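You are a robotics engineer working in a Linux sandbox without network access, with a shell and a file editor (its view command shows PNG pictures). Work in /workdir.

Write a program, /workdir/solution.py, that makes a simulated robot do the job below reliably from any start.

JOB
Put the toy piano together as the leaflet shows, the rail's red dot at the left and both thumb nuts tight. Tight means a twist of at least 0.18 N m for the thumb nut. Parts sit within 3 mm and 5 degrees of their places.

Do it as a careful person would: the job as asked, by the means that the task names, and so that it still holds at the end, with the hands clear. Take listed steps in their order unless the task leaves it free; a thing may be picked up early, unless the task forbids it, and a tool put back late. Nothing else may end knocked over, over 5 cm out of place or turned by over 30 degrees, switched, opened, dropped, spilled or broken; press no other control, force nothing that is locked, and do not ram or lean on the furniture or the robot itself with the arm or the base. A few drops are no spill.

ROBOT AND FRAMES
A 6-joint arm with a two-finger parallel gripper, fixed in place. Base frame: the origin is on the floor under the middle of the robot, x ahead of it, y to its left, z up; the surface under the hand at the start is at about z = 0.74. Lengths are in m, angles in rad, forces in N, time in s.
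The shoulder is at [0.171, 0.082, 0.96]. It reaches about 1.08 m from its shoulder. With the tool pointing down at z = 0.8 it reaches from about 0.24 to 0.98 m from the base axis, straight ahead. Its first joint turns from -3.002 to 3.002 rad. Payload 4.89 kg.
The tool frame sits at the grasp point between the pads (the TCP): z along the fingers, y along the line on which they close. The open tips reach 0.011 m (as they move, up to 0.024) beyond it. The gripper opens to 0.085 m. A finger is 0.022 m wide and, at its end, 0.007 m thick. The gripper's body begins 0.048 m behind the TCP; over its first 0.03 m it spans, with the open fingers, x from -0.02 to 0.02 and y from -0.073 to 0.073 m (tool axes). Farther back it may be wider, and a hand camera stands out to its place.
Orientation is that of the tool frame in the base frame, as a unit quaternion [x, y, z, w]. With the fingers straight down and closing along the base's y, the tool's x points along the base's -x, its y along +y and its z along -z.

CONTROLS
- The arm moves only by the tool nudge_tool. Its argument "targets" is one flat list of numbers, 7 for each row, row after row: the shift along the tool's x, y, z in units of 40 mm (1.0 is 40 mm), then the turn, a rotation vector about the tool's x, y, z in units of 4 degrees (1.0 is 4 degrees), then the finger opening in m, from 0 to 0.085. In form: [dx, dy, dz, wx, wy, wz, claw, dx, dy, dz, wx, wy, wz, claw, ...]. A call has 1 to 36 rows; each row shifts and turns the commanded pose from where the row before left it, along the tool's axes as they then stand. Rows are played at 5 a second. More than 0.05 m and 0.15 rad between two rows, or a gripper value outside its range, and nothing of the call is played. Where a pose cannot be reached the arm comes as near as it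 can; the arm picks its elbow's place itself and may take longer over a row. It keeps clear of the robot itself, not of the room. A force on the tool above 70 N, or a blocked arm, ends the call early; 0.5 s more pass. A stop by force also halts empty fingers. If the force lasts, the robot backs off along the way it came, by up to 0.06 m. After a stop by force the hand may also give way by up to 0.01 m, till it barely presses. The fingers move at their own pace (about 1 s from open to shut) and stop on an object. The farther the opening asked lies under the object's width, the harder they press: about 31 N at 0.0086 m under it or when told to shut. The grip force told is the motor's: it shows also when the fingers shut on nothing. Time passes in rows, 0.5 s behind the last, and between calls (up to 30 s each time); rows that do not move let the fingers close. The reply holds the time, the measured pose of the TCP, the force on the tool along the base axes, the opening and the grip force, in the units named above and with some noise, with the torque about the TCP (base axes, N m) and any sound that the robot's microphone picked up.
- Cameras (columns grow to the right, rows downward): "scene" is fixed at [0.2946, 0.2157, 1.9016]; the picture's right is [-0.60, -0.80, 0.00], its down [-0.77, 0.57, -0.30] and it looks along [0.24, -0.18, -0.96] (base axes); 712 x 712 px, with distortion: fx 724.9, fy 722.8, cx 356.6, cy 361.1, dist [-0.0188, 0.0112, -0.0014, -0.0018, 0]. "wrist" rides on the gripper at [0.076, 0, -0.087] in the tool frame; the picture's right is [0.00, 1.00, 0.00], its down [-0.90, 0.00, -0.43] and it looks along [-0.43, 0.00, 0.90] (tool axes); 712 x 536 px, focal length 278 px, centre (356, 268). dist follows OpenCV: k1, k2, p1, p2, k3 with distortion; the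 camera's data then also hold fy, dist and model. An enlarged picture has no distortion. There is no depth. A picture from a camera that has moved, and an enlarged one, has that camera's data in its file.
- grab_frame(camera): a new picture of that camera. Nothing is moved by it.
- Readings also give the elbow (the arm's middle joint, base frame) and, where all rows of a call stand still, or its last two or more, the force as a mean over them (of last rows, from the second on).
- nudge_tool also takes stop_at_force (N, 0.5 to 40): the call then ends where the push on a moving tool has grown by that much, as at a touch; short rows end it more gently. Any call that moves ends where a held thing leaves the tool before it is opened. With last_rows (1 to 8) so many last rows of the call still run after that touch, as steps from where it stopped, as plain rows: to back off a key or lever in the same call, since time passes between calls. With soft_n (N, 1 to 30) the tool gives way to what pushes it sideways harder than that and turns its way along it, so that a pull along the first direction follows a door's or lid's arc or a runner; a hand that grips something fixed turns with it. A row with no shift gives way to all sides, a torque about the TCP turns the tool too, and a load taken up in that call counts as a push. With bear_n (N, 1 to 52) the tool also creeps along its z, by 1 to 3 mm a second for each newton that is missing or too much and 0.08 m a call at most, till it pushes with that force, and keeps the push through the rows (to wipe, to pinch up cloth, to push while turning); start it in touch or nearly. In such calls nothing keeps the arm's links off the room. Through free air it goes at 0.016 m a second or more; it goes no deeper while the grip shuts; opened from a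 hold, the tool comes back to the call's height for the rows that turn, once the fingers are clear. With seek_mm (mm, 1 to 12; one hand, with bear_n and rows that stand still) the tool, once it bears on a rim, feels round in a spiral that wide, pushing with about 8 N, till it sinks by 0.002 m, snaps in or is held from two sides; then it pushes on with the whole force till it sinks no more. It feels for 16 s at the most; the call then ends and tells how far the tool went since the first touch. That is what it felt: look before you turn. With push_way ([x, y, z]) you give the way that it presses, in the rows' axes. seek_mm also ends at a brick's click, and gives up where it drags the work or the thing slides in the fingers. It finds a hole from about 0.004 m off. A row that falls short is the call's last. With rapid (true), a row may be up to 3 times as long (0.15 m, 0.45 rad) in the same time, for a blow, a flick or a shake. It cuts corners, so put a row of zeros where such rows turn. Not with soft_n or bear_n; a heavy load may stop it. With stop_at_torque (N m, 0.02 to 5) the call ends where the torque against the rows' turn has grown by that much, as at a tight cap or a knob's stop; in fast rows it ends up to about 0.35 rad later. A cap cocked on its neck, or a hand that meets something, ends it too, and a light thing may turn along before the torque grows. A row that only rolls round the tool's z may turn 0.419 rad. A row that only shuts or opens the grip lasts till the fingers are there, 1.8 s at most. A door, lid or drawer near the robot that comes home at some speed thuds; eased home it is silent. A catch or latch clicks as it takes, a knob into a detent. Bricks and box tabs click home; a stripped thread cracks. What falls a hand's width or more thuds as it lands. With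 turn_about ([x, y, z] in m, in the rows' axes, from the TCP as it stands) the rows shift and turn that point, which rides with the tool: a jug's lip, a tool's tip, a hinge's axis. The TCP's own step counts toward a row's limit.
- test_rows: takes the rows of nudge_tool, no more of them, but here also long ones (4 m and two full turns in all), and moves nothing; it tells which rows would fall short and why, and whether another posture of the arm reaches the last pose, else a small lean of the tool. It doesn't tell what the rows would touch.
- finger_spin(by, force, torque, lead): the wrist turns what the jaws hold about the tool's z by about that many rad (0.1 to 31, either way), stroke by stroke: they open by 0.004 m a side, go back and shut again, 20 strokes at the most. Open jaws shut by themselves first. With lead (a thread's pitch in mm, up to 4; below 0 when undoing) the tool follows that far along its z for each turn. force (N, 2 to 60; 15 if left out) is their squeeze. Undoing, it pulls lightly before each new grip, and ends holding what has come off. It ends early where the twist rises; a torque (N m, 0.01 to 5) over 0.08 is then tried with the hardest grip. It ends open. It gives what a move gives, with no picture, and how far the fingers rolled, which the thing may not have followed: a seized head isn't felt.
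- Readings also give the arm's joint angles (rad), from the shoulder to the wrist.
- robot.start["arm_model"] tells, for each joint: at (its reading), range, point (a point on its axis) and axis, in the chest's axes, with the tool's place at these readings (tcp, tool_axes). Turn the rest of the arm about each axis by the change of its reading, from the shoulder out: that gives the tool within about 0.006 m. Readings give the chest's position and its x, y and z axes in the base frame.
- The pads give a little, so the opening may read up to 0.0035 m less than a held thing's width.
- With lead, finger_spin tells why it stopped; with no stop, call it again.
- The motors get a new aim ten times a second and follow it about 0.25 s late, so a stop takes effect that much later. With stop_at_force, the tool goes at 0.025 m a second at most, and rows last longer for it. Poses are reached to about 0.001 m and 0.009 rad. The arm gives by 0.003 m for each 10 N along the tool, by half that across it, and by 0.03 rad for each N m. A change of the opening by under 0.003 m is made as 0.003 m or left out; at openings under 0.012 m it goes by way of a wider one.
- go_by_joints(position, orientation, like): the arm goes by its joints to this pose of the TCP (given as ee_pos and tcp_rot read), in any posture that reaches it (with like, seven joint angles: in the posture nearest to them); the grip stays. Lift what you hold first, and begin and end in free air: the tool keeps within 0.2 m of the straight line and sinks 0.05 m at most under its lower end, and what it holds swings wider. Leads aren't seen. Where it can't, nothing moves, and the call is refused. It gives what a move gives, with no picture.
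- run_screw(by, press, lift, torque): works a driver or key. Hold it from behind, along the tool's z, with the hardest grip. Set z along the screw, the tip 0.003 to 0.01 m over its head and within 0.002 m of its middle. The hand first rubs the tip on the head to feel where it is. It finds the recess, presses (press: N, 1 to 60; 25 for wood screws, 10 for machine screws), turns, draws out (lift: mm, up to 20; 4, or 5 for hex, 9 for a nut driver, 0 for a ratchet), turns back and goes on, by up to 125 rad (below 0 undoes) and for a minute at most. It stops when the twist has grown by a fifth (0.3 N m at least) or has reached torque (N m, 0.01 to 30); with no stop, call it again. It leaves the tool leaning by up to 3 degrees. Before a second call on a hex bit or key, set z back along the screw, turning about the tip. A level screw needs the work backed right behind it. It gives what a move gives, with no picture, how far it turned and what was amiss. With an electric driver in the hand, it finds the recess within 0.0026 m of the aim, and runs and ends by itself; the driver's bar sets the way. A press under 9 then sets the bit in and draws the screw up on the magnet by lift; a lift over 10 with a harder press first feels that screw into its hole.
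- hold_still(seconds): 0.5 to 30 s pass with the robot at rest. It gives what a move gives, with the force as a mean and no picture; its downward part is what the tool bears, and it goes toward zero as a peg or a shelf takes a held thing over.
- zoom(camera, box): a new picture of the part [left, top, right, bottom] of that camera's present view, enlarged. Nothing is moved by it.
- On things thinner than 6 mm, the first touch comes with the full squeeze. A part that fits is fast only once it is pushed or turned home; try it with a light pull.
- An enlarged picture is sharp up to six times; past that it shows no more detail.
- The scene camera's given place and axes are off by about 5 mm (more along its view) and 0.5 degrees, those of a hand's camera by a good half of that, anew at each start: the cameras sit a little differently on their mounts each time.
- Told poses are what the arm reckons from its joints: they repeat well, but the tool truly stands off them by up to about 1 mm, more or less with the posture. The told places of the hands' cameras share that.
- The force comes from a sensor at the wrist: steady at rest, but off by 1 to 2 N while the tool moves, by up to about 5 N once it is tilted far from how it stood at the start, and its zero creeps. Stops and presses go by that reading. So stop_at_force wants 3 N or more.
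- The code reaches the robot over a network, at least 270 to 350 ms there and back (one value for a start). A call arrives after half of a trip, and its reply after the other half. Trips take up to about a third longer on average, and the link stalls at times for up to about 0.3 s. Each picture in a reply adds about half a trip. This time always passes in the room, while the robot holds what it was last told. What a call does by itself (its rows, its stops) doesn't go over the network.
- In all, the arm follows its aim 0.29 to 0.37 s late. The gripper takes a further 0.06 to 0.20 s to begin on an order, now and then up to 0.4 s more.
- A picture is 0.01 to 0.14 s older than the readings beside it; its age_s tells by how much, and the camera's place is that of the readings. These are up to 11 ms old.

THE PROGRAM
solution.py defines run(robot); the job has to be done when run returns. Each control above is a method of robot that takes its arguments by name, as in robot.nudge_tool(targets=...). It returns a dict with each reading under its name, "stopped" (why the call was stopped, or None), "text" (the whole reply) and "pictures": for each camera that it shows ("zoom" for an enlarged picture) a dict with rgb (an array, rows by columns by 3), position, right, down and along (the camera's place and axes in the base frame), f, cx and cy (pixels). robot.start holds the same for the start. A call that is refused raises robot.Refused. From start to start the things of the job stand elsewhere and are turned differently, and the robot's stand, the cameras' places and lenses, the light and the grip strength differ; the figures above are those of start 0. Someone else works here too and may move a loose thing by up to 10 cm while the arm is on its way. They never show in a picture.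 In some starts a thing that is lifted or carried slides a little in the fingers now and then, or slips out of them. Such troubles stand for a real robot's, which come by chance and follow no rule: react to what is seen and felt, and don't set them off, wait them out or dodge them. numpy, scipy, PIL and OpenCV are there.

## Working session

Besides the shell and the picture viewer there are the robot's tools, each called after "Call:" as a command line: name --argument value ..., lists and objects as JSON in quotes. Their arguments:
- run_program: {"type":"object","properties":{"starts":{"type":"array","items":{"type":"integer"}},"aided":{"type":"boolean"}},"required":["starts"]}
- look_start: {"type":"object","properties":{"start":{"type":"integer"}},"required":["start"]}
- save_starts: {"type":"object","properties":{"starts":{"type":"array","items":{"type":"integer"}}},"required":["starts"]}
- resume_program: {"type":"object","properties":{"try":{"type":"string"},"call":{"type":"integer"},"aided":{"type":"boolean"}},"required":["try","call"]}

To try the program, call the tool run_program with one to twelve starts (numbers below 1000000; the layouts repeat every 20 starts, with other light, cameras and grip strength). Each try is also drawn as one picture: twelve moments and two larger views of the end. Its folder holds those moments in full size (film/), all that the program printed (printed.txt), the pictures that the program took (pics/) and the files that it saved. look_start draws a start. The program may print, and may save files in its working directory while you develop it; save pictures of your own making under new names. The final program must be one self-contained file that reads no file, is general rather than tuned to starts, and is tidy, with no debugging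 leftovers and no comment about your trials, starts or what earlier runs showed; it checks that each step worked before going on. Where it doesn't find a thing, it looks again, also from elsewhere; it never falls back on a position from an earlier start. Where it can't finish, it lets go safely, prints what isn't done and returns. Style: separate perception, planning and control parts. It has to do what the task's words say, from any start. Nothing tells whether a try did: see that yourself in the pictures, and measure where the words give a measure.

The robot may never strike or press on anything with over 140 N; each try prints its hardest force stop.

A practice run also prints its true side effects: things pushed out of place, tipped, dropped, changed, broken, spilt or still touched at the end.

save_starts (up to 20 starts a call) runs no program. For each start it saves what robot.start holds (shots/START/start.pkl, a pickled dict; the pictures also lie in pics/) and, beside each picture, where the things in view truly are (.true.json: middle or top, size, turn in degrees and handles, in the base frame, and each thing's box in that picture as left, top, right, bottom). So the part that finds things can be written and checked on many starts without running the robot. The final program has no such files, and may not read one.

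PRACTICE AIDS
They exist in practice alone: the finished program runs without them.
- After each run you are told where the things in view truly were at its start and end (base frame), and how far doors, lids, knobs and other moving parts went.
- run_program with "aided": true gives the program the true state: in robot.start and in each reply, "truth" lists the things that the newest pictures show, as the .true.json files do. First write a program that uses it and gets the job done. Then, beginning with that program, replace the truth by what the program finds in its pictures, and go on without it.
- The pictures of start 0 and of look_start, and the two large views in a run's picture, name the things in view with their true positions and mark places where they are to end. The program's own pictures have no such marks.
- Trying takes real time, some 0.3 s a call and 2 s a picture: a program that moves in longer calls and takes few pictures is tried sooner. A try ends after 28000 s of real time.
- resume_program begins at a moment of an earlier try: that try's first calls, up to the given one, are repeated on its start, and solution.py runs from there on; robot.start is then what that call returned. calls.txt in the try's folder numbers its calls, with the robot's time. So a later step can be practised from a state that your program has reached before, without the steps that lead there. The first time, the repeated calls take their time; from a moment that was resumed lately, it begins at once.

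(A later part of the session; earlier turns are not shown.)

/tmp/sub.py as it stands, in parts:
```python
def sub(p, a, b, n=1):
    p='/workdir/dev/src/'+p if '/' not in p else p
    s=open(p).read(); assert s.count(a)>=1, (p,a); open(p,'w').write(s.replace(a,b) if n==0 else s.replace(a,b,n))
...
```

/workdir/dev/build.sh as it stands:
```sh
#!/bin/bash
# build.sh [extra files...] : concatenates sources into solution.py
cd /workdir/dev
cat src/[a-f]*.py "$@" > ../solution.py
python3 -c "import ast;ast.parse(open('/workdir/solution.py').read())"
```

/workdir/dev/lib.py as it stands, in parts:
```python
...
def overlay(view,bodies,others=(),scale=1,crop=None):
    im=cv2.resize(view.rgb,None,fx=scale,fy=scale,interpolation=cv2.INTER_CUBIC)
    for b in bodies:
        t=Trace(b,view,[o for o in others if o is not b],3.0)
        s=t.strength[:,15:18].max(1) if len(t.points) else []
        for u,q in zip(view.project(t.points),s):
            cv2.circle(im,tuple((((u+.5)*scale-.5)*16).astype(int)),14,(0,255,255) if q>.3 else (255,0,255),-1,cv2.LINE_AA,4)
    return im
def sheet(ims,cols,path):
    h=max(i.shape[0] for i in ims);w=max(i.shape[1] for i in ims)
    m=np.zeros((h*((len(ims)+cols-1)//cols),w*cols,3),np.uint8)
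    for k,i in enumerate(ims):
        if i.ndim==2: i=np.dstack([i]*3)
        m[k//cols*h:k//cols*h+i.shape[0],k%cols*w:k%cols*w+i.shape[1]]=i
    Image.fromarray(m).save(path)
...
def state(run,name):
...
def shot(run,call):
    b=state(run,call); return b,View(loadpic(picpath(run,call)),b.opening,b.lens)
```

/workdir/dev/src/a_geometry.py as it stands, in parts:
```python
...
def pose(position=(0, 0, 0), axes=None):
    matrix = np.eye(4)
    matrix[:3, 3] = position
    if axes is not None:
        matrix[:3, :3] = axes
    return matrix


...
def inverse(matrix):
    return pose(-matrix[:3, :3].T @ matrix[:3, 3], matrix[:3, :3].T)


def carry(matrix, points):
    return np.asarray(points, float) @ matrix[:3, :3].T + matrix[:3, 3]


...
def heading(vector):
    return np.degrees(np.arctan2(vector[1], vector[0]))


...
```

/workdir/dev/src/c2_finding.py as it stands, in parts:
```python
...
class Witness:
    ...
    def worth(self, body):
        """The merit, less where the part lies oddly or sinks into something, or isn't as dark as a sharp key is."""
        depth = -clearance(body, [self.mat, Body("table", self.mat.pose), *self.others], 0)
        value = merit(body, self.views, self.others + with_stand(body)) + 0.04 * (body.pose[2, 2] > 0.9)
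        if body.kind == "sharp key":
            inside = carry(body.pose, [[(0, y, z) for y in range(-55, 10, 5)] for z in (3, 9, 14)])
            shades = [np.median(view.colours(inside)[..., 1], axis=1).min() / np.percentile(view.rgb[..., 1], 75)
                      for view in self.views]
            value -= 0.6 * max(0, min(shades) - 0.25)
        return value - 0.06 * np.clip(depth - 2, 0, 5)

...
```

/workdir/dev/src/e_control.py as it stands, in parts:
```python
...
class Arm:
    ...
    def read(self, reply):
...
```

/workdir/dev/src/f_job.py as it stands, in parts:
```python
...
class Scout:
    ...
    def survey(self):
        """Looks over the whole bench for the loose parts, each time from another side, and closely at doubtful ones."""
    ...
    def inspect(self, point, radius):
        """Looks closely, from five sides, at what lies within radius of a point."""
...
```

```bash
cd /workdir/dev; cat src/d2_grips.py; cat devtools.py; cat x8.py; cat lib.py; nproc; free -g
```

```text
WHITE_ORDER = [WHITE_KEYS[k] for k in (0, 1, 2, 0, 1, 1, 2, 3)]
STEPS = [
    *((f"white key {k + 1}", WHITE_ORDER[k], shift(x, PIN_ROW, FELT_TOP)) for k, x in enumerate(WHITE_XS)),
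    *((f"sharp key {k + 1}", "sharp key", shift(x, PIN_ROW, FELT_TOP)) for k, x in enumerate(SHARP_XS)),
    ("rail", "rail", shift(0, PIN_ROW, CHEEK_TOP)),
    ("left thumb nut", "thumb nut", shift(-STUD_X, PIN_ROW, RAIL_TOP)),
    ("right thumb nut", "thumb nut", shift(STUD_X, PIN_ROW, RAIL_TOP)),
    ("music rest", "music rest", shift(0, SLOT_Y, LID_TOP)),
]


class Insertion:
    """How a part goes in.

    The points that are aimed; their heights over the seat when just clear, to go for, and low enough to let go;
    the part's play; and how far toward the player it is aimed, to keep a key's tail off the ledge behind it.
    """

    def __init__(self, points, entry, goal, enough, play, shy=0.0):
        self.points, self.entry, self.goal = np.array(points, float), entry, goal
        self.enough, self.play, self.shy = np.array(enough), play, shy


INSERTIONS = {
    **dict.fromkeys(WHITE_KEYS, Insertion([(0, 0, 0), (0, -89, 0)], 19, 12.8, (16.2, 14.6), 0.6, 0.6)),
    "sharp key": Insertion([(0, 0, 0), (0, -51, 0)], 19, 11.5, 13, 0.5, 0.6),
    "rail": Insertion([(-STUD_X, 0, 0), (STUD_X, 0, 0)], 29, 18, 20.5, 0.7),
    "thumb nut": Insertion([(0, 0, 0)], 15, 2, 9, 0.9),
    "music rest": Insertion([(-55, 0, 0), (55, 0, 0)], 15, 2, 5, 1.1),
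}


class Bench:
    """What is known of the things on the table."""

    def __init__(self):
        self.case, self.mat, self.stand = None, None, None
        self.loose, self.seated, self.outline = [], [], SHAPES["case"]

    def add_seated(self, kind, place):
        self.seated.append((kind, place))
        self.outline = self.outline.joined(SHAPES[kind], place)

    @property
    def piano(self):
        """The case with all that is seated in it, as one body."""
        return Body("case", self.case.pose, self.outline)

    @property
    def strays(self):
        """The loose parts that lie on the piano."""
        return [part for part in self.loose if stands_over(self.case, part.middle)]

    def missing(self, family):
        known = [kind for kind, _ in self.seated] + [body.kind for body in self.loose]
        return family.count - sum(kind in family.kinds for kind in known)

    def absent(self, besides):
        """The kinds of which not all parts are known, even with the kinds besides."""
        known = [kind for kind, _ in self.seated] + [body.kind for body in self.loose] + besides
        return set(collections.Counter(kind for _, kind, _ in STEPS) - collections.Counter(known))

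    @property
    def complete(self):
        return not any(self.missing(family) > 0 for family in FAMILIES)

    def seat(self, kind, place):
        return Body(kind, self.case.pose @ place)

    def solids(self, without=()):
        """The things that can hide one another."""
        things = [self.case, *(self.seat(*seated) for seated in self.seated), *self.loose, self.stand]
        return [thing for thing in things if thing and thing not in without]

    def witness(self, views):
        return Witness(views, self.solids(), self.mat)

    def obstacles(self, without=()):
        """All that the hand has to keep clear of. The leaflet leans back from behind the mat and the parts."""
        if self.case is None:
            return []
        ground = (self.mat or self.case).pose
        corners = carry(inverse(ground), np.vstack([body.corners for body in self.solids()]))
        foot = max(SHAPES["mat"].high[1], corners[corners[:, 0] > 0, 1].max()) + 5
        fixed = [Body("pins", self.case.pose), Body("table", ground), Body("leaflet", ground @ shift(y=foot))]
        return self.solids(without) + fixed + [self.mat] * bool(self.mat)


class Grip:
    """The tool's pose in a part's axes while it holds the part, and the part's width between the pads.

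    In a rough grip the pads don't meet flat faces, so the part may turn between them.
    """

    def __init__(self, tool, width, rough=False):
        self.tool, self.width, self.rough = tool, width, rough

    @classmethod
    def at(cls, tip, closing, approach, width):
        axes = np.c_[np.cross(closing, approach), closing, approach]
        return cls(pose(tip - approach * tip_reach(width), axes), width)


def fitting_grips(kind):
    """The grips in which a part can go to its seat, the handiest first."""
    def from_above(tips, closing, width, leans=(0,)):
        return [Grip.at(np.array(tip) + 8 * abs(np.sin(np.radians(lean))) * Z, side * closing,
                        carry(turn(closing, lean), -Z), width) for lean in leans for tip in tips for side in (-1, 1)]

    if kind in WHITE_KEYS:
        return from_above([(0, -77, 6.5), (0, -77, 10.8), (0, -92, 10.8)], X, 22.2, (0, 12, -12))
    if kind == "sharp key":
        return from_above([(0, -30, 13), (0, -30, 20), (0, -48, 20)], X, 10.8, (0, 12, -12))
    if kind == "rail":
        return [Grip.at(np.array([side * x, 0, z]), side * Y, carry(turn(Y, side * lean), -Z), 25.8)
                for x, z, lean in ((107, 9.3, 45), (110, 8.5, 38)) for side in (1, -1)]
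    if kind == "thumb nut":
        return from_above([(0, 0, 5.5)], X, 25.2)[:1]
    return [Grip.at(np.array([-side * 22, 0, 55]), side * Y, carry(turn(Y, side * lean), -Z), 6.0)
            for lean in (0, 12, -12) for side in (1, -1)]


def pinches(kind):
    """Boxes within a part whose two faces across an axis the pads can bear on: (axis, low corner, high corner)."""
    if kind in WHITE_KEYS:
        tail = SHAPES[kind].solids[-1].corners
        left, right = tail[:, 0].min(), tail[:, 0].max()
        return [(0, (-11.1, -108, 0), (11.1, -66, 16.8)), (0, (left, -52, 0), (right, 11.9, 16.8)),
                (2, (-11, -108, 0), (11, -66, 16.8)), (2, (-5.5, -66, 0), (5.5, 0, 16.8))]
    if kind == "sharp key":
        return [(0, (-5.4, -63, 0), (5.4, -15, 27.8)), (1, (-5.4, -63.4, 0), (5.4, 11.9, 16.8))]
    if kind == "rail":
        return [(axis, (-118, -12.9, 0), (118, 12.9, 13.8)) for axis in (1, 2)]
    if kind == "thumb nut":
        return [(0, (-12.6, -3.5, 4.5), (12.6, 3.5, 15.5))]
    return [(1, (-55, -3, 5), (55, 3, 70)), (2, (-15, -3, 0), (15, 3, 76.1))]


def stances(kind):
    """The part's axes that may point up when it is set down, the most useful first."""
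    return [Z, Y] if kind in WHITE_KEYS else [Z, Y, -Y] if kind == "thumb nut" else [Z, X, -X]


def alike(body):
    """The body in each pose in which it is just the same."""
    angles = range(0, 360, 30) if body.kind == "thumb nut" else [0]
    return [Body(body.kind, body.pose @ turn(Z, angle)) for angle in angles]


def turning_grips(kind, ups):
    """Grips that keep the pads off the ground whichever of the part's directions in ups points up, the best first."""
    shape, ranked = SHAPES[kind], []
    for axis, low, high in pinches(kind):
        closing, low, high = np.eye(3)[axis], np.array(low), np.array(high)
        if np.abs(ups @ closing).max() > 0.35:
            continue

        def spread_over(margin, spacing):
            counts = np.minimum(30, (high - low + 2 * margin) / spacing).astype(int) + 1
            lines = [np.linspace(a - margin, b + margin, count) for a, b, count in zip(low, high, counts)]
            lines[axis] = [(low[axis] + high[axis]) / 2]
            return box(*lines)

        face, width = spread_over(0, 1.0), (high - low)[axis]
        area = np.prod(high - low) / width
        for angle in range(0, 360, 9):
            approach = carry(turn(closing, angle), np.roll(closing, 1))
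            steepness, aside = (ups @ -approach).min(), np.cross(closing, approach)
            if steepness < 0.57:
                continue
            tips = spread_over(6, 0.7)
            dip = 11 * np.abs(ups @ aside) + (width / 2 + 7) * np.abs(ups @ closing)
            tips = tips[(tips @ ups.T - dip > (shape.corners @ ups.T).min(axis=0) + 2).all(axis=1)]
            behind, beside = ((tips @ way)[:, None] - face @ way for way in (approach, aside))
            covered = (behind > 0) & (behind < 30) & (np.abs(beside) < 11)
            share = covered.mean(axis=1)
            off_middle = np.linalg.norm(covered @ face / np.maximum(covered.sum(axis=1), 1)[:, None] - shape.middle, axis=1)
            off_pad = np.abs((beside * covered).sum(axis=1)) / np.maximum(covered.sum(axis=1), 1)
            score = np.minimum(share * area, 160) / 160 + steepness - off_middle / 150 - off_pad / 100
            score[share * area < min(30, area / 16)] = -np.inf
            sections = np.floor((tips - shape.middle)[:, (high - low).argmax()] / 5 + 0.5)
            for section in np.unique(sections[np.isfinite(score)]):
                best = np.where(sections == section, score, -np.inf).argmax()
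                ranked += [(score[best], Grip.at(tips[best], side * closing, approach, width)) for side in (1, -1)]
    return [grip for _, grip in sorted(ranked, key=operator.itemgetter(0), reverse=True)]


def rough_grips(body, yaws):
    """Grips from above that span some section of a part as it lies, square to one of the headings, the best first."""
    ranked = []
    for yaw, lean in itertools.product(yaws, (0, 15, -15, 30, -30, 45, -45)):
        frame = pose(body.middle) @ turn(Z, yaw) @ turn(Y, lean)
        points = carry(inverse(frame) @ body.pose, body.shape.points)
        for x, depth in itertools.product(np.linspace(-1, 1, 25) * body.shape.radius, (18, 13, 10, 8, 6)):
            section = points[np.abs(points[:, 0] - x) < 11]
            if len(section) < 10 or np.ptp(section[:, 0]) < min(12, 0.6 * np.ptp(points[:, 0])):
                continue
            tip, left, right = section[:, 2].max() - depth, section[:, 1].min(), section[:, 1].max()
            if right - left - 1 < np.ptp(section[section[:, 2] > tip + 2.5, 1]) < FULL_OPENING - 8:
                for side in (1, -1):
                    grip = Grip.at(np.array([x, (left + right) / 2, tip]), side * Y, -Z, right - left)
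                    ranked.append((abs(x) / body.shape.radius + abs(lean) / 50 + grip.width / 60 - depth / 12,
                                   Grip(inverse(body.pose) @ frame @ grip.tool, grip.width, rough=True)))
    return [grip for _, grip in sorted(ranked, key=operator.itemgetter(0))]


class Plan:
    """How to take a part, and where to put it down if it can't go straight to its seat."""

    def __init__(self, body, grip, tool, opening):
        self.body, self.grip, self.tool, self.opening, self.spot = body, grip, tool, opening, None


class Drag:
    """Where to set the shut fingertips on a part, and the level shift that slides it into the open."""

    def __init__(self, tool, way):
        self.tool, self.way = tool, way


class Planner:
    """Chooses grips and places that are within reach and leave the hand room."""

    STAND_OFF, GREATEST_DROP = 55.0, 13.5
    PATIENCE = 15.0  # seconds of computing for each way of taking a part

    def __init__(self, router, bench):
        self.router, self.bench = router, bench
        self.final_grips, self.misses = [], []

    def approach(self, body, grip, obstacles, roll=0, spare=2.0):
        """The widest way for the hand to come to the grip or leave it, leaning sideways by roll, or None."""
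        tips = shift(z=tip_reach(grip.width) - 3)
        tool = body.pose @ grip.tool @ tips @ turn(X, roll) @ inverse(tips)
        way = [tool @ shift(z=-back) for back in (0, 10, 25, self.STAND_OFF)]
        if tool[2, 2] > -0.5 or self.router.room(tool, grip.width, obstacles, enough=spare) < 0.6 * spare:
            return None
        if any(np.abs(difference(tool, miss)).max() < 3 for miss in self.misses):
            return None
        if not all(self.router.reaches(place, obstacles) for place in way[::3]):
            return None
        for margin in (9, 6, 4):
            opening = min(FULL_OPENING, grip.width + 2 * margin)
            if all(self.router.room(place, opening, [body, *obstacles], enough=spare) >= spare for place in way):
                return Plan(body, grip, tool, opening)
        return None

    def can_seat(self, seat, grip):
        """Whether the hand can bring a part down over its seat in that grip, low enough, and open there."""
        tool, obstacles = seat.pose @ grip.tool, self.bench.obstacles(without=self.bench.strays)
        lowest = max(self.GREATEST_DROP * ("key" in seat.kind), INSERTIONS[seat.kind].goal)
        ways = [(lowest, 5)] + [(lowest + height, 0) for height in range(0, 40, 6)]
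        return (all(self.router.reaches(raised(tool, height), obstacles) for height in (0, 45))
                and all(self.router.room(raised(tool, height), grip.width + wider, obstacles, enough=1) > 0.7
                        for height, wider in ways))

    def straight_to(self, seat, part, obstacles, rolls):
        """A plan that takes the part to its seat in one grip, or None."""
        for grip, roll in itertools.product(self.final_grips * (part.kind == seat.kind), rolls):
            bodies = [body for body in alike(part) if abs((body.pose @ grip.tool)[2, 1]) < 0.3]
            plan = first(self.approach(body, grip, obstacles, roll) for body in self.handiest(bodies, grip))
            if plan:
                return plan
        return None

    def handiest(self, bodies, grip):
        """The poses in the order of how plainly the camera sees the part, and how little the wrist has to turn."""
        def awkwardness(body):
            tool = body.pose @ grip.tool
            eye, outward = carry(tool @ shift(z=-self.STAND_OFF), CAMERA_MOUNT[:3, 3]), unit(tool[:3, 3] * (1, 1, 0))
            hidden = np.any([other.hides(eye, carry(body.pose, body.shape.points[::8]), 0)
                             for other in self.bench.solids() if other.kind != body.kind], axis=0).mean()
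            return 8 * hidden + 4 * abs(tool[2, 1]) + tool[:3, 0] @ outward / 4

        return sorted(bodies, key=awkwardness)

    def by_way_of_table(self, seat, part, obstacles, rolls):
        """A plan that sets the part down in the open, upright or nearer to upright, or None."""
        for up in stances(part.kind):
            deadline = time.process_time() + self.PATIENCE
            for body in sorted(alike(part), key=lambda body: abs(body.pose[2, 0]))[:6]:
                if up[2] == 0 and body.pose[2, :3] @ up > 0.7:
                    continue
                for grip, roll in itertools.product(turning_grips(body.kind, np.array([body.pose[2, :3], up])), rolls):
                    plan = time.process_time() < deadline and self.approach(body, grip, obstacles, roll)
                    if plan:
                        plan.spot = self.free_spot(seat, body, grip, up, obstacles)
                        if plan.spot:
                            return plan
        return None

    def free_spot(self, seat, body, grip, up, obstacles):
        """The part standing on the bare table before the mat, where that grip can leave it, or None."""
        mat = self.bench.mat
        level = pose(axes=Rotation.align_vectors([Z], [body.pose[:3, :3] @ up])[0].as_matrix() @ body.pose[:3, :3])
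        places = carry(mat.pose, box(range(-330, 331, 55), (-190, -240), [-MAT_THICKNESS]))
        standing = [thing for thing in obstacles if thing.kind != "table"]
        middle, deadline = (body.middle + 2 * self.bench.case.middle) / 3, time.process_time() + self.PATIENCE
        for place in sorted(places, key=lambda place: np.linalg.norm(place - middle)):
            for angle in (0, 45, -45, 90, -90, 135, -135, 180):
                spot = Body(body.kind, pose(place) @ turn(Z, angle) @ level @ pose(-body.shape.middle))
                spot.pose = raised(spot.pose, place[2] - spot.corners[:, 2].min())
                if (time.process_time() < deadline and clearance(spot, standing, 30) >= 30
                        and self.approach(Body(spot.kind, raised(spot.pose, 6 * grip.rough)), grip, obstacles)
                        and self.leads_on(seat, spot, obstacles)):
                    return spot
        return None

    def leads_on(self, seat, spot, obstacles):
        """Whether a part that stands at the spot could be taken on from there, to its seat or to be turned further."""
        up = spot.pose[2, :3]
        if seat is None or seat.kind != spot.kind or np.abs(up).max() < 0.97:
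            return True
        if up[2] > 0.97:
            return self.straight_to(seat, spot, obstacles, [0]) is not None
        return self.by_way_of_table(seat, spot, obstacles, [0]) is not None

    def resting_place(self, body, grip):
        """Where a part that is held in that grip can be left, or None."""
        if body.kind == "music rest" and self.bench.stand:
            return Body(body.kind, self.bench.stand.pose)
        up = max(np.vstack([np.eye(3), -np.eye(3)]), key=lambda axis: body.pose[2, :3] @ axis)
        return self.free_spot(None, body, grip, up, self.bench.obstacles())

    def roughly(self, seat, part, obstacles, spare):
        """A plan that only gets an awkwardly lying part out onto the bare table, or None."""
        deadline, up = time.process_time() + 3 * self.PATIENCE, part.pose[2, :3]
        if part.kind == "thumb nut":
            yaws, ups = heading(self.bench.case.pose[:3, 0]) + np.arange(0, 180, 30), [up]
        else:
            yaws = heading(long_axis(part)) + np.array([0, 90])
            ups = [unit(up * (np.arange(3) != (part.shape.high - part.shape.low).argmax()) + 1e-3), up]
        for grip in rough_grips(part, yaws):
            plan = time.process_time() < deadline and self.approach(part, grip, obstacles, spare=spare)
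            if plan:
                plan.spot = first(self.free_spot(seat, part, grip, way, obstacles) for way in ups)
                if plan.spot:
                    return plan
        return None

    def dragging(self, part, obstacles, wanted):
        """A drag that leaves the part at least the room wanted on all sides, and more than it has, or None."""
        standing = [thing for thing in obstacles if thing.kind not in ("table", "mat")]
        top, deepest = np.r_[part.middle[:2], part.corners[:, 2].max()], min(0, clearance(part, obstacles, 1)) - 1.2

        def room_after(way, things):
            return clearance(Body(part.kind, pose(way) @ part.pose), things, 25)

        ways = [length * turn(Z, angle)[:3, 0] for length in (20, 35, 55, 80) for angle in range(0, 360, 20)]
        wanted = max(wanted, room_after(0, standing) + 4)
        for way in sorted(ways, key=lambda way: np.linalg.norm(way) / 12 - room_after(way, standing)):
            path = np.linspace(0, way, 8)
            if room_after(way, standing) < wanted or min(room_after(at, obstacles) for at in path) < deepest:
                continue
            for lean, ahead, facing in itertools.product((0, 15, 30), (0, 4, 8), range(0, 360, 45)):
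                tips = hanging(top + ahead * unit(way), heading(long_axis(part)) + facing, lean)
                tool = raised(tips, 11 * np.sin(np.radians(lean))) @ shift(z=-tip_reach(0))
                places = [pose(at) @ tool for at in path] + [raised(tool, height) for height in (15, 35)]
                if (all(self.router.room(place, 0, obstacles, enough=2) >= 2 for place in places)
                        and all(self.router.reaches(place, obstacles) for place in places[7:])):
                    return Drag(tool, way)
        return None

    def ways_out(self, seat, part):
        """Ways to bring a part into the open, the plainest first: a part to move and its plan or drag, if it has one."""
        obstacles = self.bench.obstacles(without=[part])
        yield part, self.roughly(seat, part, obstacles, 2.0)
        yield part, self.dragging(part, obstacles, 16)
        for other in sorted(self.bench.loose, key=lambda other: gap(part, other, 45)):
            if other is not part and other.kind != "music rest" and gap(part, other, 45) < 45:
                around = self.bench.obstacles(without=[other])
                yield other, (self.by_way_of_table(None, other, around, [0, 9, -9])
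                              or self.roughly(None, other, around, 2.0) or self.dragging(other, around, 16))
        yield part, self.roughly(seat, part, obstacles, 0.3) or self.dragging(part, obstacles, 0)

    def wanted_parts(self, seat):
        """What lies on the piano goes first. A key that isn't upright may be another than it seems."""
        loose = sorted(self.bench.loose,
                       key=lambda part: np.linalg.norm(part.middle - seat.middle) + 150 * doubtful(part))
        return (self.bench.strays or [part for part in loose if part.kind == seat.kind]
                or [part for part in loose if part.kind in family_of(seat.kind).kinds and part.pose[2, 2] < 0.7])

    def next_move(self, seat):
        """The loose part to move next for a seat and the plan or the drag for it, or None."""
        self.final_grips = [grip for grip in fitting_grips(seat.kind) if self.can_seat(seat, grip)]
        parts = [self.uppermost(part) for part in self.wanted_parts(seat)]
        for rolls, way, part in itertools.product(([0], [9, -9]), (self.straight_to, self.by_way_of_table), parts):
            plan = way(seat, part, self.bench.obstacles(without=[part]), rolls)
            if plan:
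                return part, plan
        return first(move for part in parts for move in self.ways_out(seat, part) if move[1])

    def uppermost(self, part):
        """The part or, if others lie on it, the one on top."""
        above = [other for other in self.bench.loose if other.middle[2] > part.middle[2]
                 and gap(Body(part.kind, raised(part.pose, 8)), other, 0) < -3]
        return self.uppermost(above[0]) if above else part

import pickle, os, faulthandler
faulthandler.dump_traceback_later(9000, exit=True)
np.set_printoptions(suppress=True, precision=1, linewidth=200)
def _fmt(a):
    if isinstance(a, np.ndarray): return '[' + ' '.join(f'{v:.1f}' if abs(a).max() > .5 else f'{v:.2f}' for v in a.ravel()) + ']'
    if isinstance(a, (float, np.floating)): return f'{a:.2f}'
    if isinstance(a, (tuple, list)): return ' '.join(map(_fmt, a))
    return str(a)
CALLS = [0]
def note(*a):
    with open('notes.txt', 'a') as f: f.write(f'{CALLS[0]} ' + _fmt(a) + '\n')
class Counting:
    def __init__(s, robot): s._r = robot; s.start = robot.start; s.Refused = robot.Refused
    def __getattr__(s, n):
        f = getattr(s._r, n)
        def g(**k):
            CALLS[0] += 1
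            r = f(**k)
            if r.get('stopped'): note('   STOP', r['stopped'])
            s.last = r
            if 'sound' in r.get('text', ''): note('   SOUND', [l for l in r['text'].split('\n') if 'sound' in l])
            if 'ee_pos' in r:
                t = np.array(k.get('targets', [0] * 7)).reshape(-1, 7)
                with open('trace.txt', 'a') as o: o.write(f'{CALLS[0]} {n} ' + _fmt((len(t), t[:, :3].sum(0) * 40, t[:, 3:6].sum(0) * 4, t[-1, 6] * 1000, '->', np.array(r['ee_pos']) * 1000, r['grip_width'] * 1000, np.array(r['force']), np.array(r['torque']), r['stopped'])) + str({a: b for a, b in k.items() if a != 'targets'}) + '\n')
                with open('texts.txt', 'a') as o: o.write(f'{CALLS[0]} ' + r['text'] + '\n')
            return r
        return g
def dump(c, name, prefix='state'):
    b = c.bench; P = lambda x: x and (x.kind, x.pose, x.worth)
    pickle.dump(dict(calls=CALLS[0], kin=c.router.kinematics.__dict__, lens=c.arm.lens.offset, offset=c.arm.offset, claw=c.arm.claw, hold=c.arm.hold, case=P(b.case), mat=P(b.mat), stand=P(b.stand), loose=[P(x) for x in b.loose], seated=b.seated, load=P(c.load), width=c.width,
       arm={k: getattr(c.arm, k) for k in ('tool', 'reading', 'joints', 'opening', 'force', 'torque', 'stopped')}), open(f'{prefix}_{name}.pkl', 'wb'))
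def restore(robot, d):
    def B(t):
        if t is None: return None
        b = Body(t[0], t[1]); b.worth = t[2]; return b
    c = Carrier.__new__(Carrier); k = Kinematics.__new__(Kinematics); k.__dict__.update(d['kin']); c.router = Router(k)
    a = c.arm = Arm.__new__(Arm); a.robot = robot; a.lens = Lens(); a.lens.offset = d['lens']; a.offset = d['offset']; a.claw = d['claw']; a.__dict__.update(d['arm'])
    b = c.bench = Bench(); b.case = B(d['case']); a.hold = d.get('hold'); b.mat = B(d['mat']); b.stand = B(d['stand']); b.loose = [B(x) for x in d['loose']]; [b.add_seated(*t) for t in d['seated']]; a.lead = np.eye(4); c.load = B(d['load']); c.width = d['width']; CALLS[0] = d['calls']
    return c

def resumed(robot):
    return restore(robot, pickle.load(open(open('/workdir/dev/resume.txt').read().strip(), 'rb')))

def job_of(c):
    j = Job.__new__(Job); j.carrier = c; j.arm, j.bench = c.arm, c.bench; j.scout = Scout(c); j.fitter = Fitter(c, j.scout); return j
_run = run
def run(robot):
    _run(Counting(robot))
_CARRIER = []
_ci = Carrier.__init__
def _carrier_init(self, robot): _ci(self, robot); _CARRIER.append(self)
Carrier.__init__ = _carrier_init
_ph = Arm.photograph
def _photograph(self, *a):
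    v = _ph(self, *a)
    if _CARRIER and _CARRIER[0].bench.case: dump(_CARRIER[0], CALLS[0], 'shot')
    return v
Arm.photograph = _photograph

import random as _random
_INJ = dict(steps=set(), R=None)
_travel = Arm.travel
def _inj_travel(self, legs, pace=1.0, claw=None):
    c = _CARRIER[0]; n = len(c.bench.seated)
    if self.hold is not None and c.load and len(legs) == 3 and n in _INJ['steps']:
        rows, start = [], self.tool
        for leg in legs: rows += self.paced(start, leg, pace); start = leg[-1]
        if len(rows) > 4:
            _INJ['steps'].discard(n)
            k = _INJ['R'].randrange(2, len(rows) + 1); rows = (rows + rows[-1:] * 2)[:k + 2]; k = max(0, k - 2)
            self.hold = None
            self.play(rows, [self.claw] * k + [min(85, c.width + 8)] * (len(rows) - k))
            note('SETBACK-INJECT', c.load.kind, carry(inverse(c.bench.case.pose), c.held.middle))
            raise Setback('the part was let go (test)')
    return _travel(self, legs, pace, claw)
Arm.travel = _inj_travel
_run2 = run
def run(robot):
    R = _INJ['R'] = _random.Random(int(abs(robot.start['pictures']['scene']['position'][0]) * 1e5))
    _INJ['steps'] = {R.randrange(8), R.randrange(8, 13), R.choice([14, 15]), R.choice([13, 16])}
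    note('inject at', sorted(_INJ['steps']))
    _run2(robot)
import glob,json,sys,time,pickle,os
from PIL import Image
exec(compile(''.join(open(f).read() for f in sorted(glob.glob('/workdir/dev/src/[a-f]*.py'))),'lib','exec'))
np.set_printoptions(suppress=True,precision=2,linewidth=170)
def loadpic(path):
    d=json.load(open(path[:-4]+'.json')); d['rgb']=np.array(Image.open(path).convert('RGB')); return d
def truth(k):
    out={}
    for f in glob.glob(f'/workdir/shots/{k%20}/pics/*.true.json'):
        for t in json.load(open(f))['things']: out[tuple(t['centre'])]=t
    return list(out.values())
def true_case(k):
    t=[t for t in truth(k) if 'case' in t['name']][0]
    return Body('case',shift(t['centre'][0]*1000,t['centre'][1]*1000,t['foot_top_z'][0]*1000)@turn(Z,t['yaw']))
def overlay(view,bodies,others=(),scale=1,crop=None):
    im=cv2.resize(view.rgb,None,fx=scale,fy=scale,interpolation=cv2.INTER_CUBIC)
    for b in bodies:
        t=Trace(b,view,[o for o in others if o is not b],3.0)
        s=t.strength[:,15:18].max(1) if len(t.points) else []
        for u,q in zip(view.project(t.points),s):
            cv2.circle(im,tuple((((u+.5)*scale-.5)*16).astype(int)),14,(0,255,255) if q>.3 else (255,0,255),-1,cv2.LINE_AA,4)
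    return im
def sheet(ims,cols,path):
    h=max(i.shape[0] for i in ims);w=max(i.shape[1] for i in ims)
    m=np.zeros((h*((len(ims)+cols-1)//cols),w*cols,3),np.uint8)
    for k,i in enumerate(ims):
        if i.ndim==2: i=np.dstack([i]*3)
        m[k//cols*h:k//cols*h+i.shape[0],k%cols*w:k%cols*w+i.shape[1]]=i
    Image.fromarray(m).save(path)
def survey_data(k):
    d=[d for d in sorted(glob.glob(f'/workdir/runs/*_start{k}')) if os.path.exists(d+'/cal.pkl') or os.path.exists(d+'/state_survey.pkl')][-1]; lens=Lens()
    if os.path.exists(d+'/cal.pkl'): C,lens.offset,_=pickle.load(open(d+'/cal.pkl','rb'))
    else: s=pickle.load(open(d+'/state_survey.pkl','rb')); C,lens.offset=s['case'][1],s['lens']
    return Body('case',C),[View(loadpic(f),85.1,lens) for f in sorted(glob.glob(d+'/pics/*zoom.png'))[:17]]
def picpath(run,call):
    d=glob.glob(f'/workdir/runs/{run}*')[0] if not run.startswith('/') else run
    calls=sorted(int(os.path.basename(f)[5:-4]) for f in glob.glob(d+'/shot_*.pkl'))
    fs=sorted(glob.glob(d+'/pics/*.png'),key=lambda f:int(os.path.basename(f).split('_')[0])); fs=[f for f in fs if not os.path.basename(f).startswith('000')]
    return fs[len(fs)-len(calls)+calls.index(call)]
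def state(run,name):
    d=glob.glob(f'/workdir/runs/{run}*')[0]
    s=pickle.load(open(f'{d}/state_{name}.pkl','rb')) if isinstance(name,str) else pickle.load(open(f'{d}/shot_{name}.pkl','rb'))
    def B(t):
        if t is None: return None
        b=Body(t[0],t[1]); b.worth=t[2]; return b
    b=Bench(); b.case=B(s['case']); b.mat=B(s['mat']); b.stand=B(s['stand']); b.loose=[B(x) for x in s['loose']]; [b.add_seated(*t) for t in s['seated']]
    b.lens=Lens(); b.lens.offset=s['lens']; b.load=B(s['load']); b.width=s['width']; b.opening=s['width'] or s['arm']['opening']
    b.kin=Kinematics.__new__(Kinematics); b.kin.__dict__.update(s['kin']); b.arm=s['arm']; return b
def shot(run,call):
    b=state(run,call); return b,View(loadpic(picpath(run,call)),b.opening,b.lens)
2
               total        used        free      shared  buff/cache   available
Mem:               3           0           3           0           0           3
Swap:              0           0           0
```

```bash
cd /workdir; ls runs | tail -12; grep -n "SETBACK\|found\|==" runs/025_start307/notes.txt | cut -c1-220 | sed -n 14,70p; cat dev/x9.py; cat dev/resume.sh; cat dev/resume_code.txt; cat dev/summ.py
```

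```text
024_start251
024_start254
024_start257
025_start300
025_start302
025_start305
025_start307
025_start308
025_start311
025_start315
025_start316
026_start302
53:145 == white key 4
63:162 == white key 5
73:177 == white key 6
78:185 SETBACK the part slipped out of the fingers
80:202 found 1 of 1 twin- 0.95 [-41.0 -162.0 -1.0] [0.0 0.0 1.0]
90:218 == white key 7
100:237 == white key 8
110:256 == sharp key 1
120:271 == sharp key 2
124:279 SETBACK-INJECT sharp key [234.0 -200.1 74.3]
125:279 SETBACK the part was let go (test)
127:296 found 1 of 1 sharp 0.79 [292.0 -220.0 4.0] [0.0 0.0 1.0]
132:304 SETBACK the part slipped out of the fingers
134:321 found 0 of 1
135:345 found 1 of 2 sharp 0.72 [-405.0 -145.0 -4.0] [-1.0 -0.0 0.0]
136:355 found 1 of 2 sharp 0.72 [-405.0 -147.0 -4.0] [-1.0 -0.0 0.0]
141:363 SETBACK the part slipped out of the fingers
143:380 found 1 of 2 sharp 0.72 [288.0 -233.0 -4.0] [1.0 -0.0 0.0]
144:404 found 2 of 3 sharp 0.72 [-405.0 -146.0 -4.0] [-1.0 -0.0 0.0] sharp 0.70 [289.0 -233.0 -4.0] [1.0 0.0 0.0]
145:414 found 1 of 2 sharp 0.71 [-405.0 -147.0 -4.0] [-1.0 -0.0 0.0]
146:424 found 1 of 2 sharp 0.75 [288.0 -233.0 -4.0] [1.0 0.0 0.0]
147:434 found 0 of 1
148:444 found 0 of 1
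149:454 found 0 of 1
150:464 found 0 of 1
151:474 found 1 of 1 sharp 0.50 [-56.0 -108.0 13.0] [-0.0 0.0 1.0]
181:523 == sharp key 3
198:557 == sharp key 4
221:613 == sharp key 5
223:615 SETBACK the sharp key isn't where it was
225:632 found 0 of 1
226:656 found 0 of 1
227:656 found 1 of 1 music 0.84 [-240.0 50.0 38.0] [-0.0 -0.0 1.0]
228:656 SETBACK there is no sharp key that can be taken
230:687 found 0 of 1
231:687 SETBACK there is no sharp key that can be taken
233:718 found 0 of 1
234:728 found 0 of 1
235:738 found 0 of 1
236:738 found 1 of 1 music 0.83 [-240.0 49.0 37.0] [0.0 -0.0 1.0]
237:748 found 0 of 1
238:758 found 0 of 1
239:768 found 0 of 1
240:778 found 0 of 1
241:788 found 0 of 1
242:798 found 1 of 1 sharp 0.52 [-244.0 -9.0 13.0] [0.0 -0.0 1.0]
244:800 SETBACK the sharp key isn't where it was
246:817 found 0 of 1
247:841 found 0 of 1
248:841 found 1 of 1 music 0.84 [-240.0 50.0 38.0] [-0.0 -0.0 1.0]
249:841 SETBACK there is no sharp key that can be taken
251:872 found 0 of 1
252:872 SETBACK there is no sharp key that can be taken
254:903 found 0 of 1
255:913 found 0 of 1
256:923 found 0 of 1
257:933 found 0 of 1

def run(robot):
    robot = Counting(robot); c = resumed(robot); _CARRIER.append(c); job = job_of(c)
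    exec(open('/workdir/dev/resume_code.txt').read(), globals(), dict(job=job, c=c, bench=job.bench))
#!/bin/bash
# resume.sh TRY CALL|STATE
f=/workdir/runs/$1/shot_$2.pkl; [ -f $f ] || f=/workdir/runs/$1/state_$2.pkl; echo $f > /workdir/dev/resume.txt; python3 -c "import pickle;print('$1 call',pickle.load(open('$f','rb'))['calls'])"
part = min(bench.loose, key=lambda b, t=c.arm.tool: np.linalg.norm(b.middle - t[:3, 3]))
note(part.kind, part.middle); c.photograph(part.corners)
c.arm.move(c.arm.tool @ shift(z=33), 0.5); c.photograph(part.corners)
job.scout.inspect(part.middle, 45)
import sys,glob,re,os
for d in sorted(glob.glob(f'/workdir/runs/{sys.argv[1]}*')):
    if not os.path.exists(d+'/notes.txt'): continue
    L=open(d+'/notes.txt').read().split('\n'); print('##',os.path.basename(d),open(d+'/printed.txt').read().strip().split('\n')[-1][:90])
    step='';tries={};out=[]
    for l in L:
        m=re.match(r'(\d+) == (.*)',l)
        if m: step=m.group(2).replace('white key ','W').replace('sharp key ','S').replace(' thumb nut','').replace('music ',''); tries[step]=0
        if '  low' in l: tries[step]+=1
        if 'SETBACK' in l or 'SOUND' in l or 'again' in l and 'case again' not in l or 'STOP' in l and 'as much as was asked' not in l and 'torque' not in l and 'left the tool' not in l: out.append(f'   {step}: '+re.sub(' +',' ',l)[:120])
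    print('  tries',' '.join(f'{k}:{v}' for k,v in tries.items() if v!=1))
    print('\n'.join(out[:int(sys.argv[2]) if len(sys.argv)>2 else 12]))
```

```bash
cd /workdir; sed -n 1,12p runs/025_start307/notes.txt | cut -c1-260; sed -n 120,152p runs/025_start307/notes.txt | cut -c1-200; cat > /tmp/t30.py <<'E'
exec(open('/workdir/dev/lib.py').read())
for nm in ('survey',):
    b=state('025_start307',nm)
    for p in b.loose:
        if p.kind in('sharp key','music rest'): print(p.kind,round(p.worth,2),carry(inverse(b.case.pose),p.middle),p.pose[2,:3],heading(p.pose[:3,1])-heading(b.case.pose[:3,1]))
E
python3 /tmp/t30.py; ls runs/025_start307/shot_* | sed 's/.*shot_//;s/.pkl//' | sort -n | tr '\n' ' ' | cut -c300-900
```

```text
0 inject at 1 9 13 15
12 case 0.79 [1.4 -1.9 -0.8 -0.0 0.1 -0.1]
36 found 1 of 1 rail 0.89 [292.0 74.0 8.0] [0.0 0.0 1.0]
36 found 8 of 8
36 found 5 of 5 sharp 0.70 [-405.0 -147.0 -4.0] [-1.0 -0.0 0.0]
36 found 2 of 2
36 found 1 of 1 music 0.85 [-240.0 49.0 39.0] [-0.0 -0.0 1.0]
46 found 1 of 1 sharp 0.70 [-405.0 -148.0 -4.0] [-1.0 -0.0 0.0]
46 == white key 1
48 seen right-notched key 0.99 [0.33 -0.36 -0.14 -0.04 -0.05 -0.25] None 18.00
50   still 0.92 [-0.23 -0.04 -0.14 0.00 -0.04 -0.02]
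52 take False [-0.35 0.00 0.28 -0.00 0.09 -0.00] 0.10 [0.7 0.5 0.2]
271 == sharp key 2
273 seen sharp key 0.81 [-0.2 0.7 0.0 0.0 -0.0 0.2] None 18.00
275   still 0.77 [0.16 -0.11 0.07 0.03 -0.02 0.01]
277 take False [-0.37 -0.00 -0.34 0.00 -0.05 -0.00] 0.00 [0.7 0.0 0.3]
279 SETBACK-INJECT sharp key [234.0 -200.1 74.3]
279 SETBACK the part was let go (test)
286 piano 0.75 [-0.06 0.40 -0.15 -0.00 -0.00 0.04]
296 found 1 of 1 sharp 0.79 [292.0 -220.0 4.0] [0.0 0.0 1.0]
298 seen sharp key 0.68 [0.6 -0.3 0.1 0.0 -0.1 0.2] None 18.00
300   still 0.68 [-0.12 0.15 0.21 0.10 -0.07 0.06]
302 take False [-0.27 -0.00 -0.25 0.00 0.20 -0.00] 0.00 [1.3 -0.4 0.6]
304    STOP stopped in row 17: the held thing left the tool; the commanded pose is now the measured one
304 SETBACK the part slipped out of the fingers
311 piano 0.74 [-0.10 0.08 -0.08 -0.00 -0.00 0.01]
321 found 0 of 1
345 found 1 of 2 sharp 0.72 [-405.0 -145.0 -4.0] [-1.0 -0.0 0.0]
355 found 1 of 2 sharp 0.72 [-405.0 -147.0 -4.0] [-1.0 -0.0 0.0]
357 seen sharp key 0.86 [0.3 0.7 0.0 -0.0 0.1 -0.2] None 18.00
359   still 0.79 [0.07 -0.40 -0.02 -0.13 0.06 0.01]
361 take False [-0.03 0.00 -0.24 0.00 0.06 0.00] 0.50 [0.9 0.2 -0.2]
363    STOP stopped in row 5: the held thing left the tool; the commanded pose is now the measured one
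363 SETBACK the part slipped out of the fingers
370 piano 0.75 [-0.03 -0.00 0.01 -0.00 -0.00 -0.01]
380 found 1 of 2 sharp 0.72 [288.0 -233.0 -4.0] [1.0 -0.0 0.0]
404 found 2 of 3 sharp 0.72 [-405.0 -146.0 -4.0] [-1.0 -0.0 0.0] sharp 0.70 [289.0 -233.0 -4.0] [1.0 0.0 0.0]
414 found 1 of 2 sharp 0.71 [-405.0 -147.0 -4.0] [-1.0 -0.0 0.0]
424 found 1 of 2 sharp 0.75 [288.0 -233.0 -4.0] [1.0 0.0 0.0]
434 found 0 of 1
444 found 0 of 1
454 found 0 of 1
464 found 0 of 1
474 found 1 of 1 sharp 0.50 [-56.0 -108.0 13.0] [-0.0 0.0 1.0]
476 seen sharp key 0.83 [0.8 0.3 0.0 -0.0 -0.1 -0.2] None 18.00
sharp key 0.87 [ 272.87 -225.66    4.93] [-0.01  0.01  1.  ] 106.51815705872104
sharp key 0.85 [-438.82    3.03   13.99] [-0.02 -0.    1.  ] -104.02231836176153
sharp key 0.8 [-368.02  -65.27   13.86] [-0.01 -0.    1.  ] 1.152278778223021
sharp key 0.79 [ 421.32 -127.53   14.06] [-0.01 -0.    1.  ] 119.75500977912773
music rest 0.85 [-239.79   49.04   38.59] [-0.   -0.01  1.  ] -0.1649450398685346
sharp key 0.7 [-404.72 -147.66   -3.87] [-1.   -0.    0.01] -88.6249718155288
9 241 246 253 256 258 260 265 268 271 273 275 282 284 286 288 290 292 294 296 298 300 307 309 311 313 315 317 319 321 323 325 327 329 331 333 335 337 339 341 343 345 347 349 351 353 355 357 359 366 368 370 372 374 376 378 380 382 384 386 388 390 392 394 396 398 400 402 404 406 408 410 412 414 416 418 420 422 424 426 428 430 432 434 436 438 440 442 444 446 448 450 452 454 456 458 460 462 464 466 468 470 472 474 476 478 483 493 503 508 513 517 520 523 525 527 532 537 539 542 547 554 557 559 561 567 572 574 576 582 592 598 601 603 605 607 609 611 613 615 618 620 622 624 626 628 630 632 634 636 638
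```

```bash
cd /workdir/dev; cat /tmp/sub.py; python3 - <<'E'
exec(open('/tmp/sub.py').read())
sub('src/c2_finding.py','''        if body.kind == "sharp key":
            inside''','''        if body.kind == "sharp key" and len(self.views) > 1:
            inside''')
E
cat > resume_code.txt <<'E'
job.scout.inspect(carry(bench.case.pose, (-244, -9, 0)), 110)
job.scout.survey()
job.scout.inspect(carry(bench.case.pose, (-190, 70, 0)), 110)
job.scout.inspect(carry(bench.case.pose, (-240, -80, 0)), 110)
E
./resume.sh 025_start307 380; ./build.sh devtools.py x9.py
```

```text
def sub(p, a, b, n=1):
    p='/workdir/dev/src/'+p if '/' not in p else p
    s=open(p).read(); assert s.count(a)>=1, (p,a); open(p,'w').write(s.replace(a,b) if n==0 else s.replace(a,b,n))
def between_(p, a, b, new):
    p='/workdir/dev/src/'+p if '/' not in p else p
    s=open(p).read(); i=s.index(a); j=s.index(b,i) if b else len(s); open(p,'w').write(s[:i]+new+s[j:])
025_start307 call 380
```

Call:
resume_program --try "025_start307" --call 380

```text
start 307: the program ran to its end; ended at 1119 s after 74 calls; force stops 0; side effects: none; picture: runs/027_start307/film.png
truly, at the start (base frame, m): toy piano case middle [0.604, -0.491, 0.819], turned -135.0 degrees; right-notched piano key middle [0.369, -0.543, 0.757], turned 51.0 degrees; twin-notched piano key middle [0.675, -0.328, 0.757], turned -137.0 degrees; left-notched piano key middle [0.787, -0.216, 0.757], turned -133.0 degrees; right-notched piano key middle [0.712, -0.29, 0.757], turned -137.0 degrees; twin-notched piano key middle [0.328, -0.674, 0.757], turned -133.0 degrees; twin-notched piano key middle [0.688, -0.194, 0.755], turned -126.0 degrees; left-notched piano key middle [0.292, -0.797, 0.757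], turned 116.0 degrees; plain piano key middle [0.367, -0.636, 0.757], turned -137.0 degrees; sharp piano key middle [0.818, -0.185, 0.763], turned -134.0 degrees; sharp piano key middle [0.786, -0.101, 0.745], turned -56.0 degrees; sharp piano key middle [0.917, -0.183, 0.763], turned 121.0 degrees; sharp piano key middle [0.252, -0.524, 0.754], turned -28.0 degrees; sharp piano key middle [0.216, -0.698, 0.763], turned -15.0 degrees; key rail middle [0.45, -0.75, 0.756], turned -141.0 degrees; music rest middle [0.809, -0.356, 0.787], turned -135.0 degrees
truly, at the end (base frame, m): toy piano case middle [0.604, -0.491, 0.819], turned -135.0 degrees; right-notched piano key middle [0.587, -0.458, 0.773], turned -135.0 degrees; twin-notched piano key middle [0.554, -0.491, 0.773], turned -135.0 degrees; left-notched piano key middle [0.604, -0.441, 0.773], turned -135.0 degrees; twin-notched piano key middle [0.57, -0.474, 0.773], turned -135.0 degrees; twin-notched piano key middle [0.62, -0.424, 0.773], turned -135.0 degrees; left-notched piano key middle [0.538, -0.507, 0.773], turned -135.0 degrees; plain piano key middle [0.521, -0.524, 0.773], turned -135.0 degrees; sharp piano key middle [0.786, -0.101, 0.745], turned -56.0 degrees; sharp piano key middle [0.775, -0.313, 0.763], turned 173.0 degrees; sharp piano key middle [0.235, -0.53, 0.745], turned -54.0 degrees; sharp piano key middle [0.216, -0.698, 0.763], turned -15.0 degrees; key rail middle [0.45, -0.75, 0.756], turned -141.0 degrees; music rest middle [0.809, -0.356, 0.787], turned -135.0 degrees; thumb nut middle [0.901, -0.327, 0.756], turned 151.0 degrees; thumb nut middle [0.978, -0.233, 0.756], turned 47.0 degrees
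```

```bash
cd /workdir; cat runs/027_start307/notes.txt | cut -c1-200; cat > /tmp/t31.py <<'E'
exec(open('/workdir/dev/lib.py').read())
run='027_start307'
calls=sorted(int(os.path.basename(f)[5:-4]) for f in glob.glob(f'/workdir/runs/{run}/shot_*.pkl')); print(calls)
ims=[]
for c in calls[:5]:
    b,v=shot(run,c); ims.append(overlay(v,[x for x in b.loose if x.kind=='music rest']))
sheet(ims,3,'/tmp/a.png')
E
python3 /tmp/t31.py
```

```text
390 found 0 of 2
414 found 2 of 3 sharp 0.74 [289.0 -233.0 -4.0] [1.0 0.0 0.0] sharp 0.71 [-405.0 -146.0 -4.0] [-1.0 -0.0 0.0]
424 found 1 of 2 sharp 0.74 [288.0 -233.0 -5.0] [1.0 0.0 0.0]
434 found 1 of 2 sharp 0.70 [-405.0 -147.0 -4.0] [-1.0 0.0 -0.0]
444 found 0 of 1
454 found 0 of 1
[382, 384, 386, 388, 390, 392, 394, 396, 398, 400, 402, 404, 406, 408, 410, 412, 414, 416, 418, 420, 422, 424, 426, 428, 430, 432, 434, 436, 438, 440, 442, 444, 446, 448, 450, 452, 454]
```

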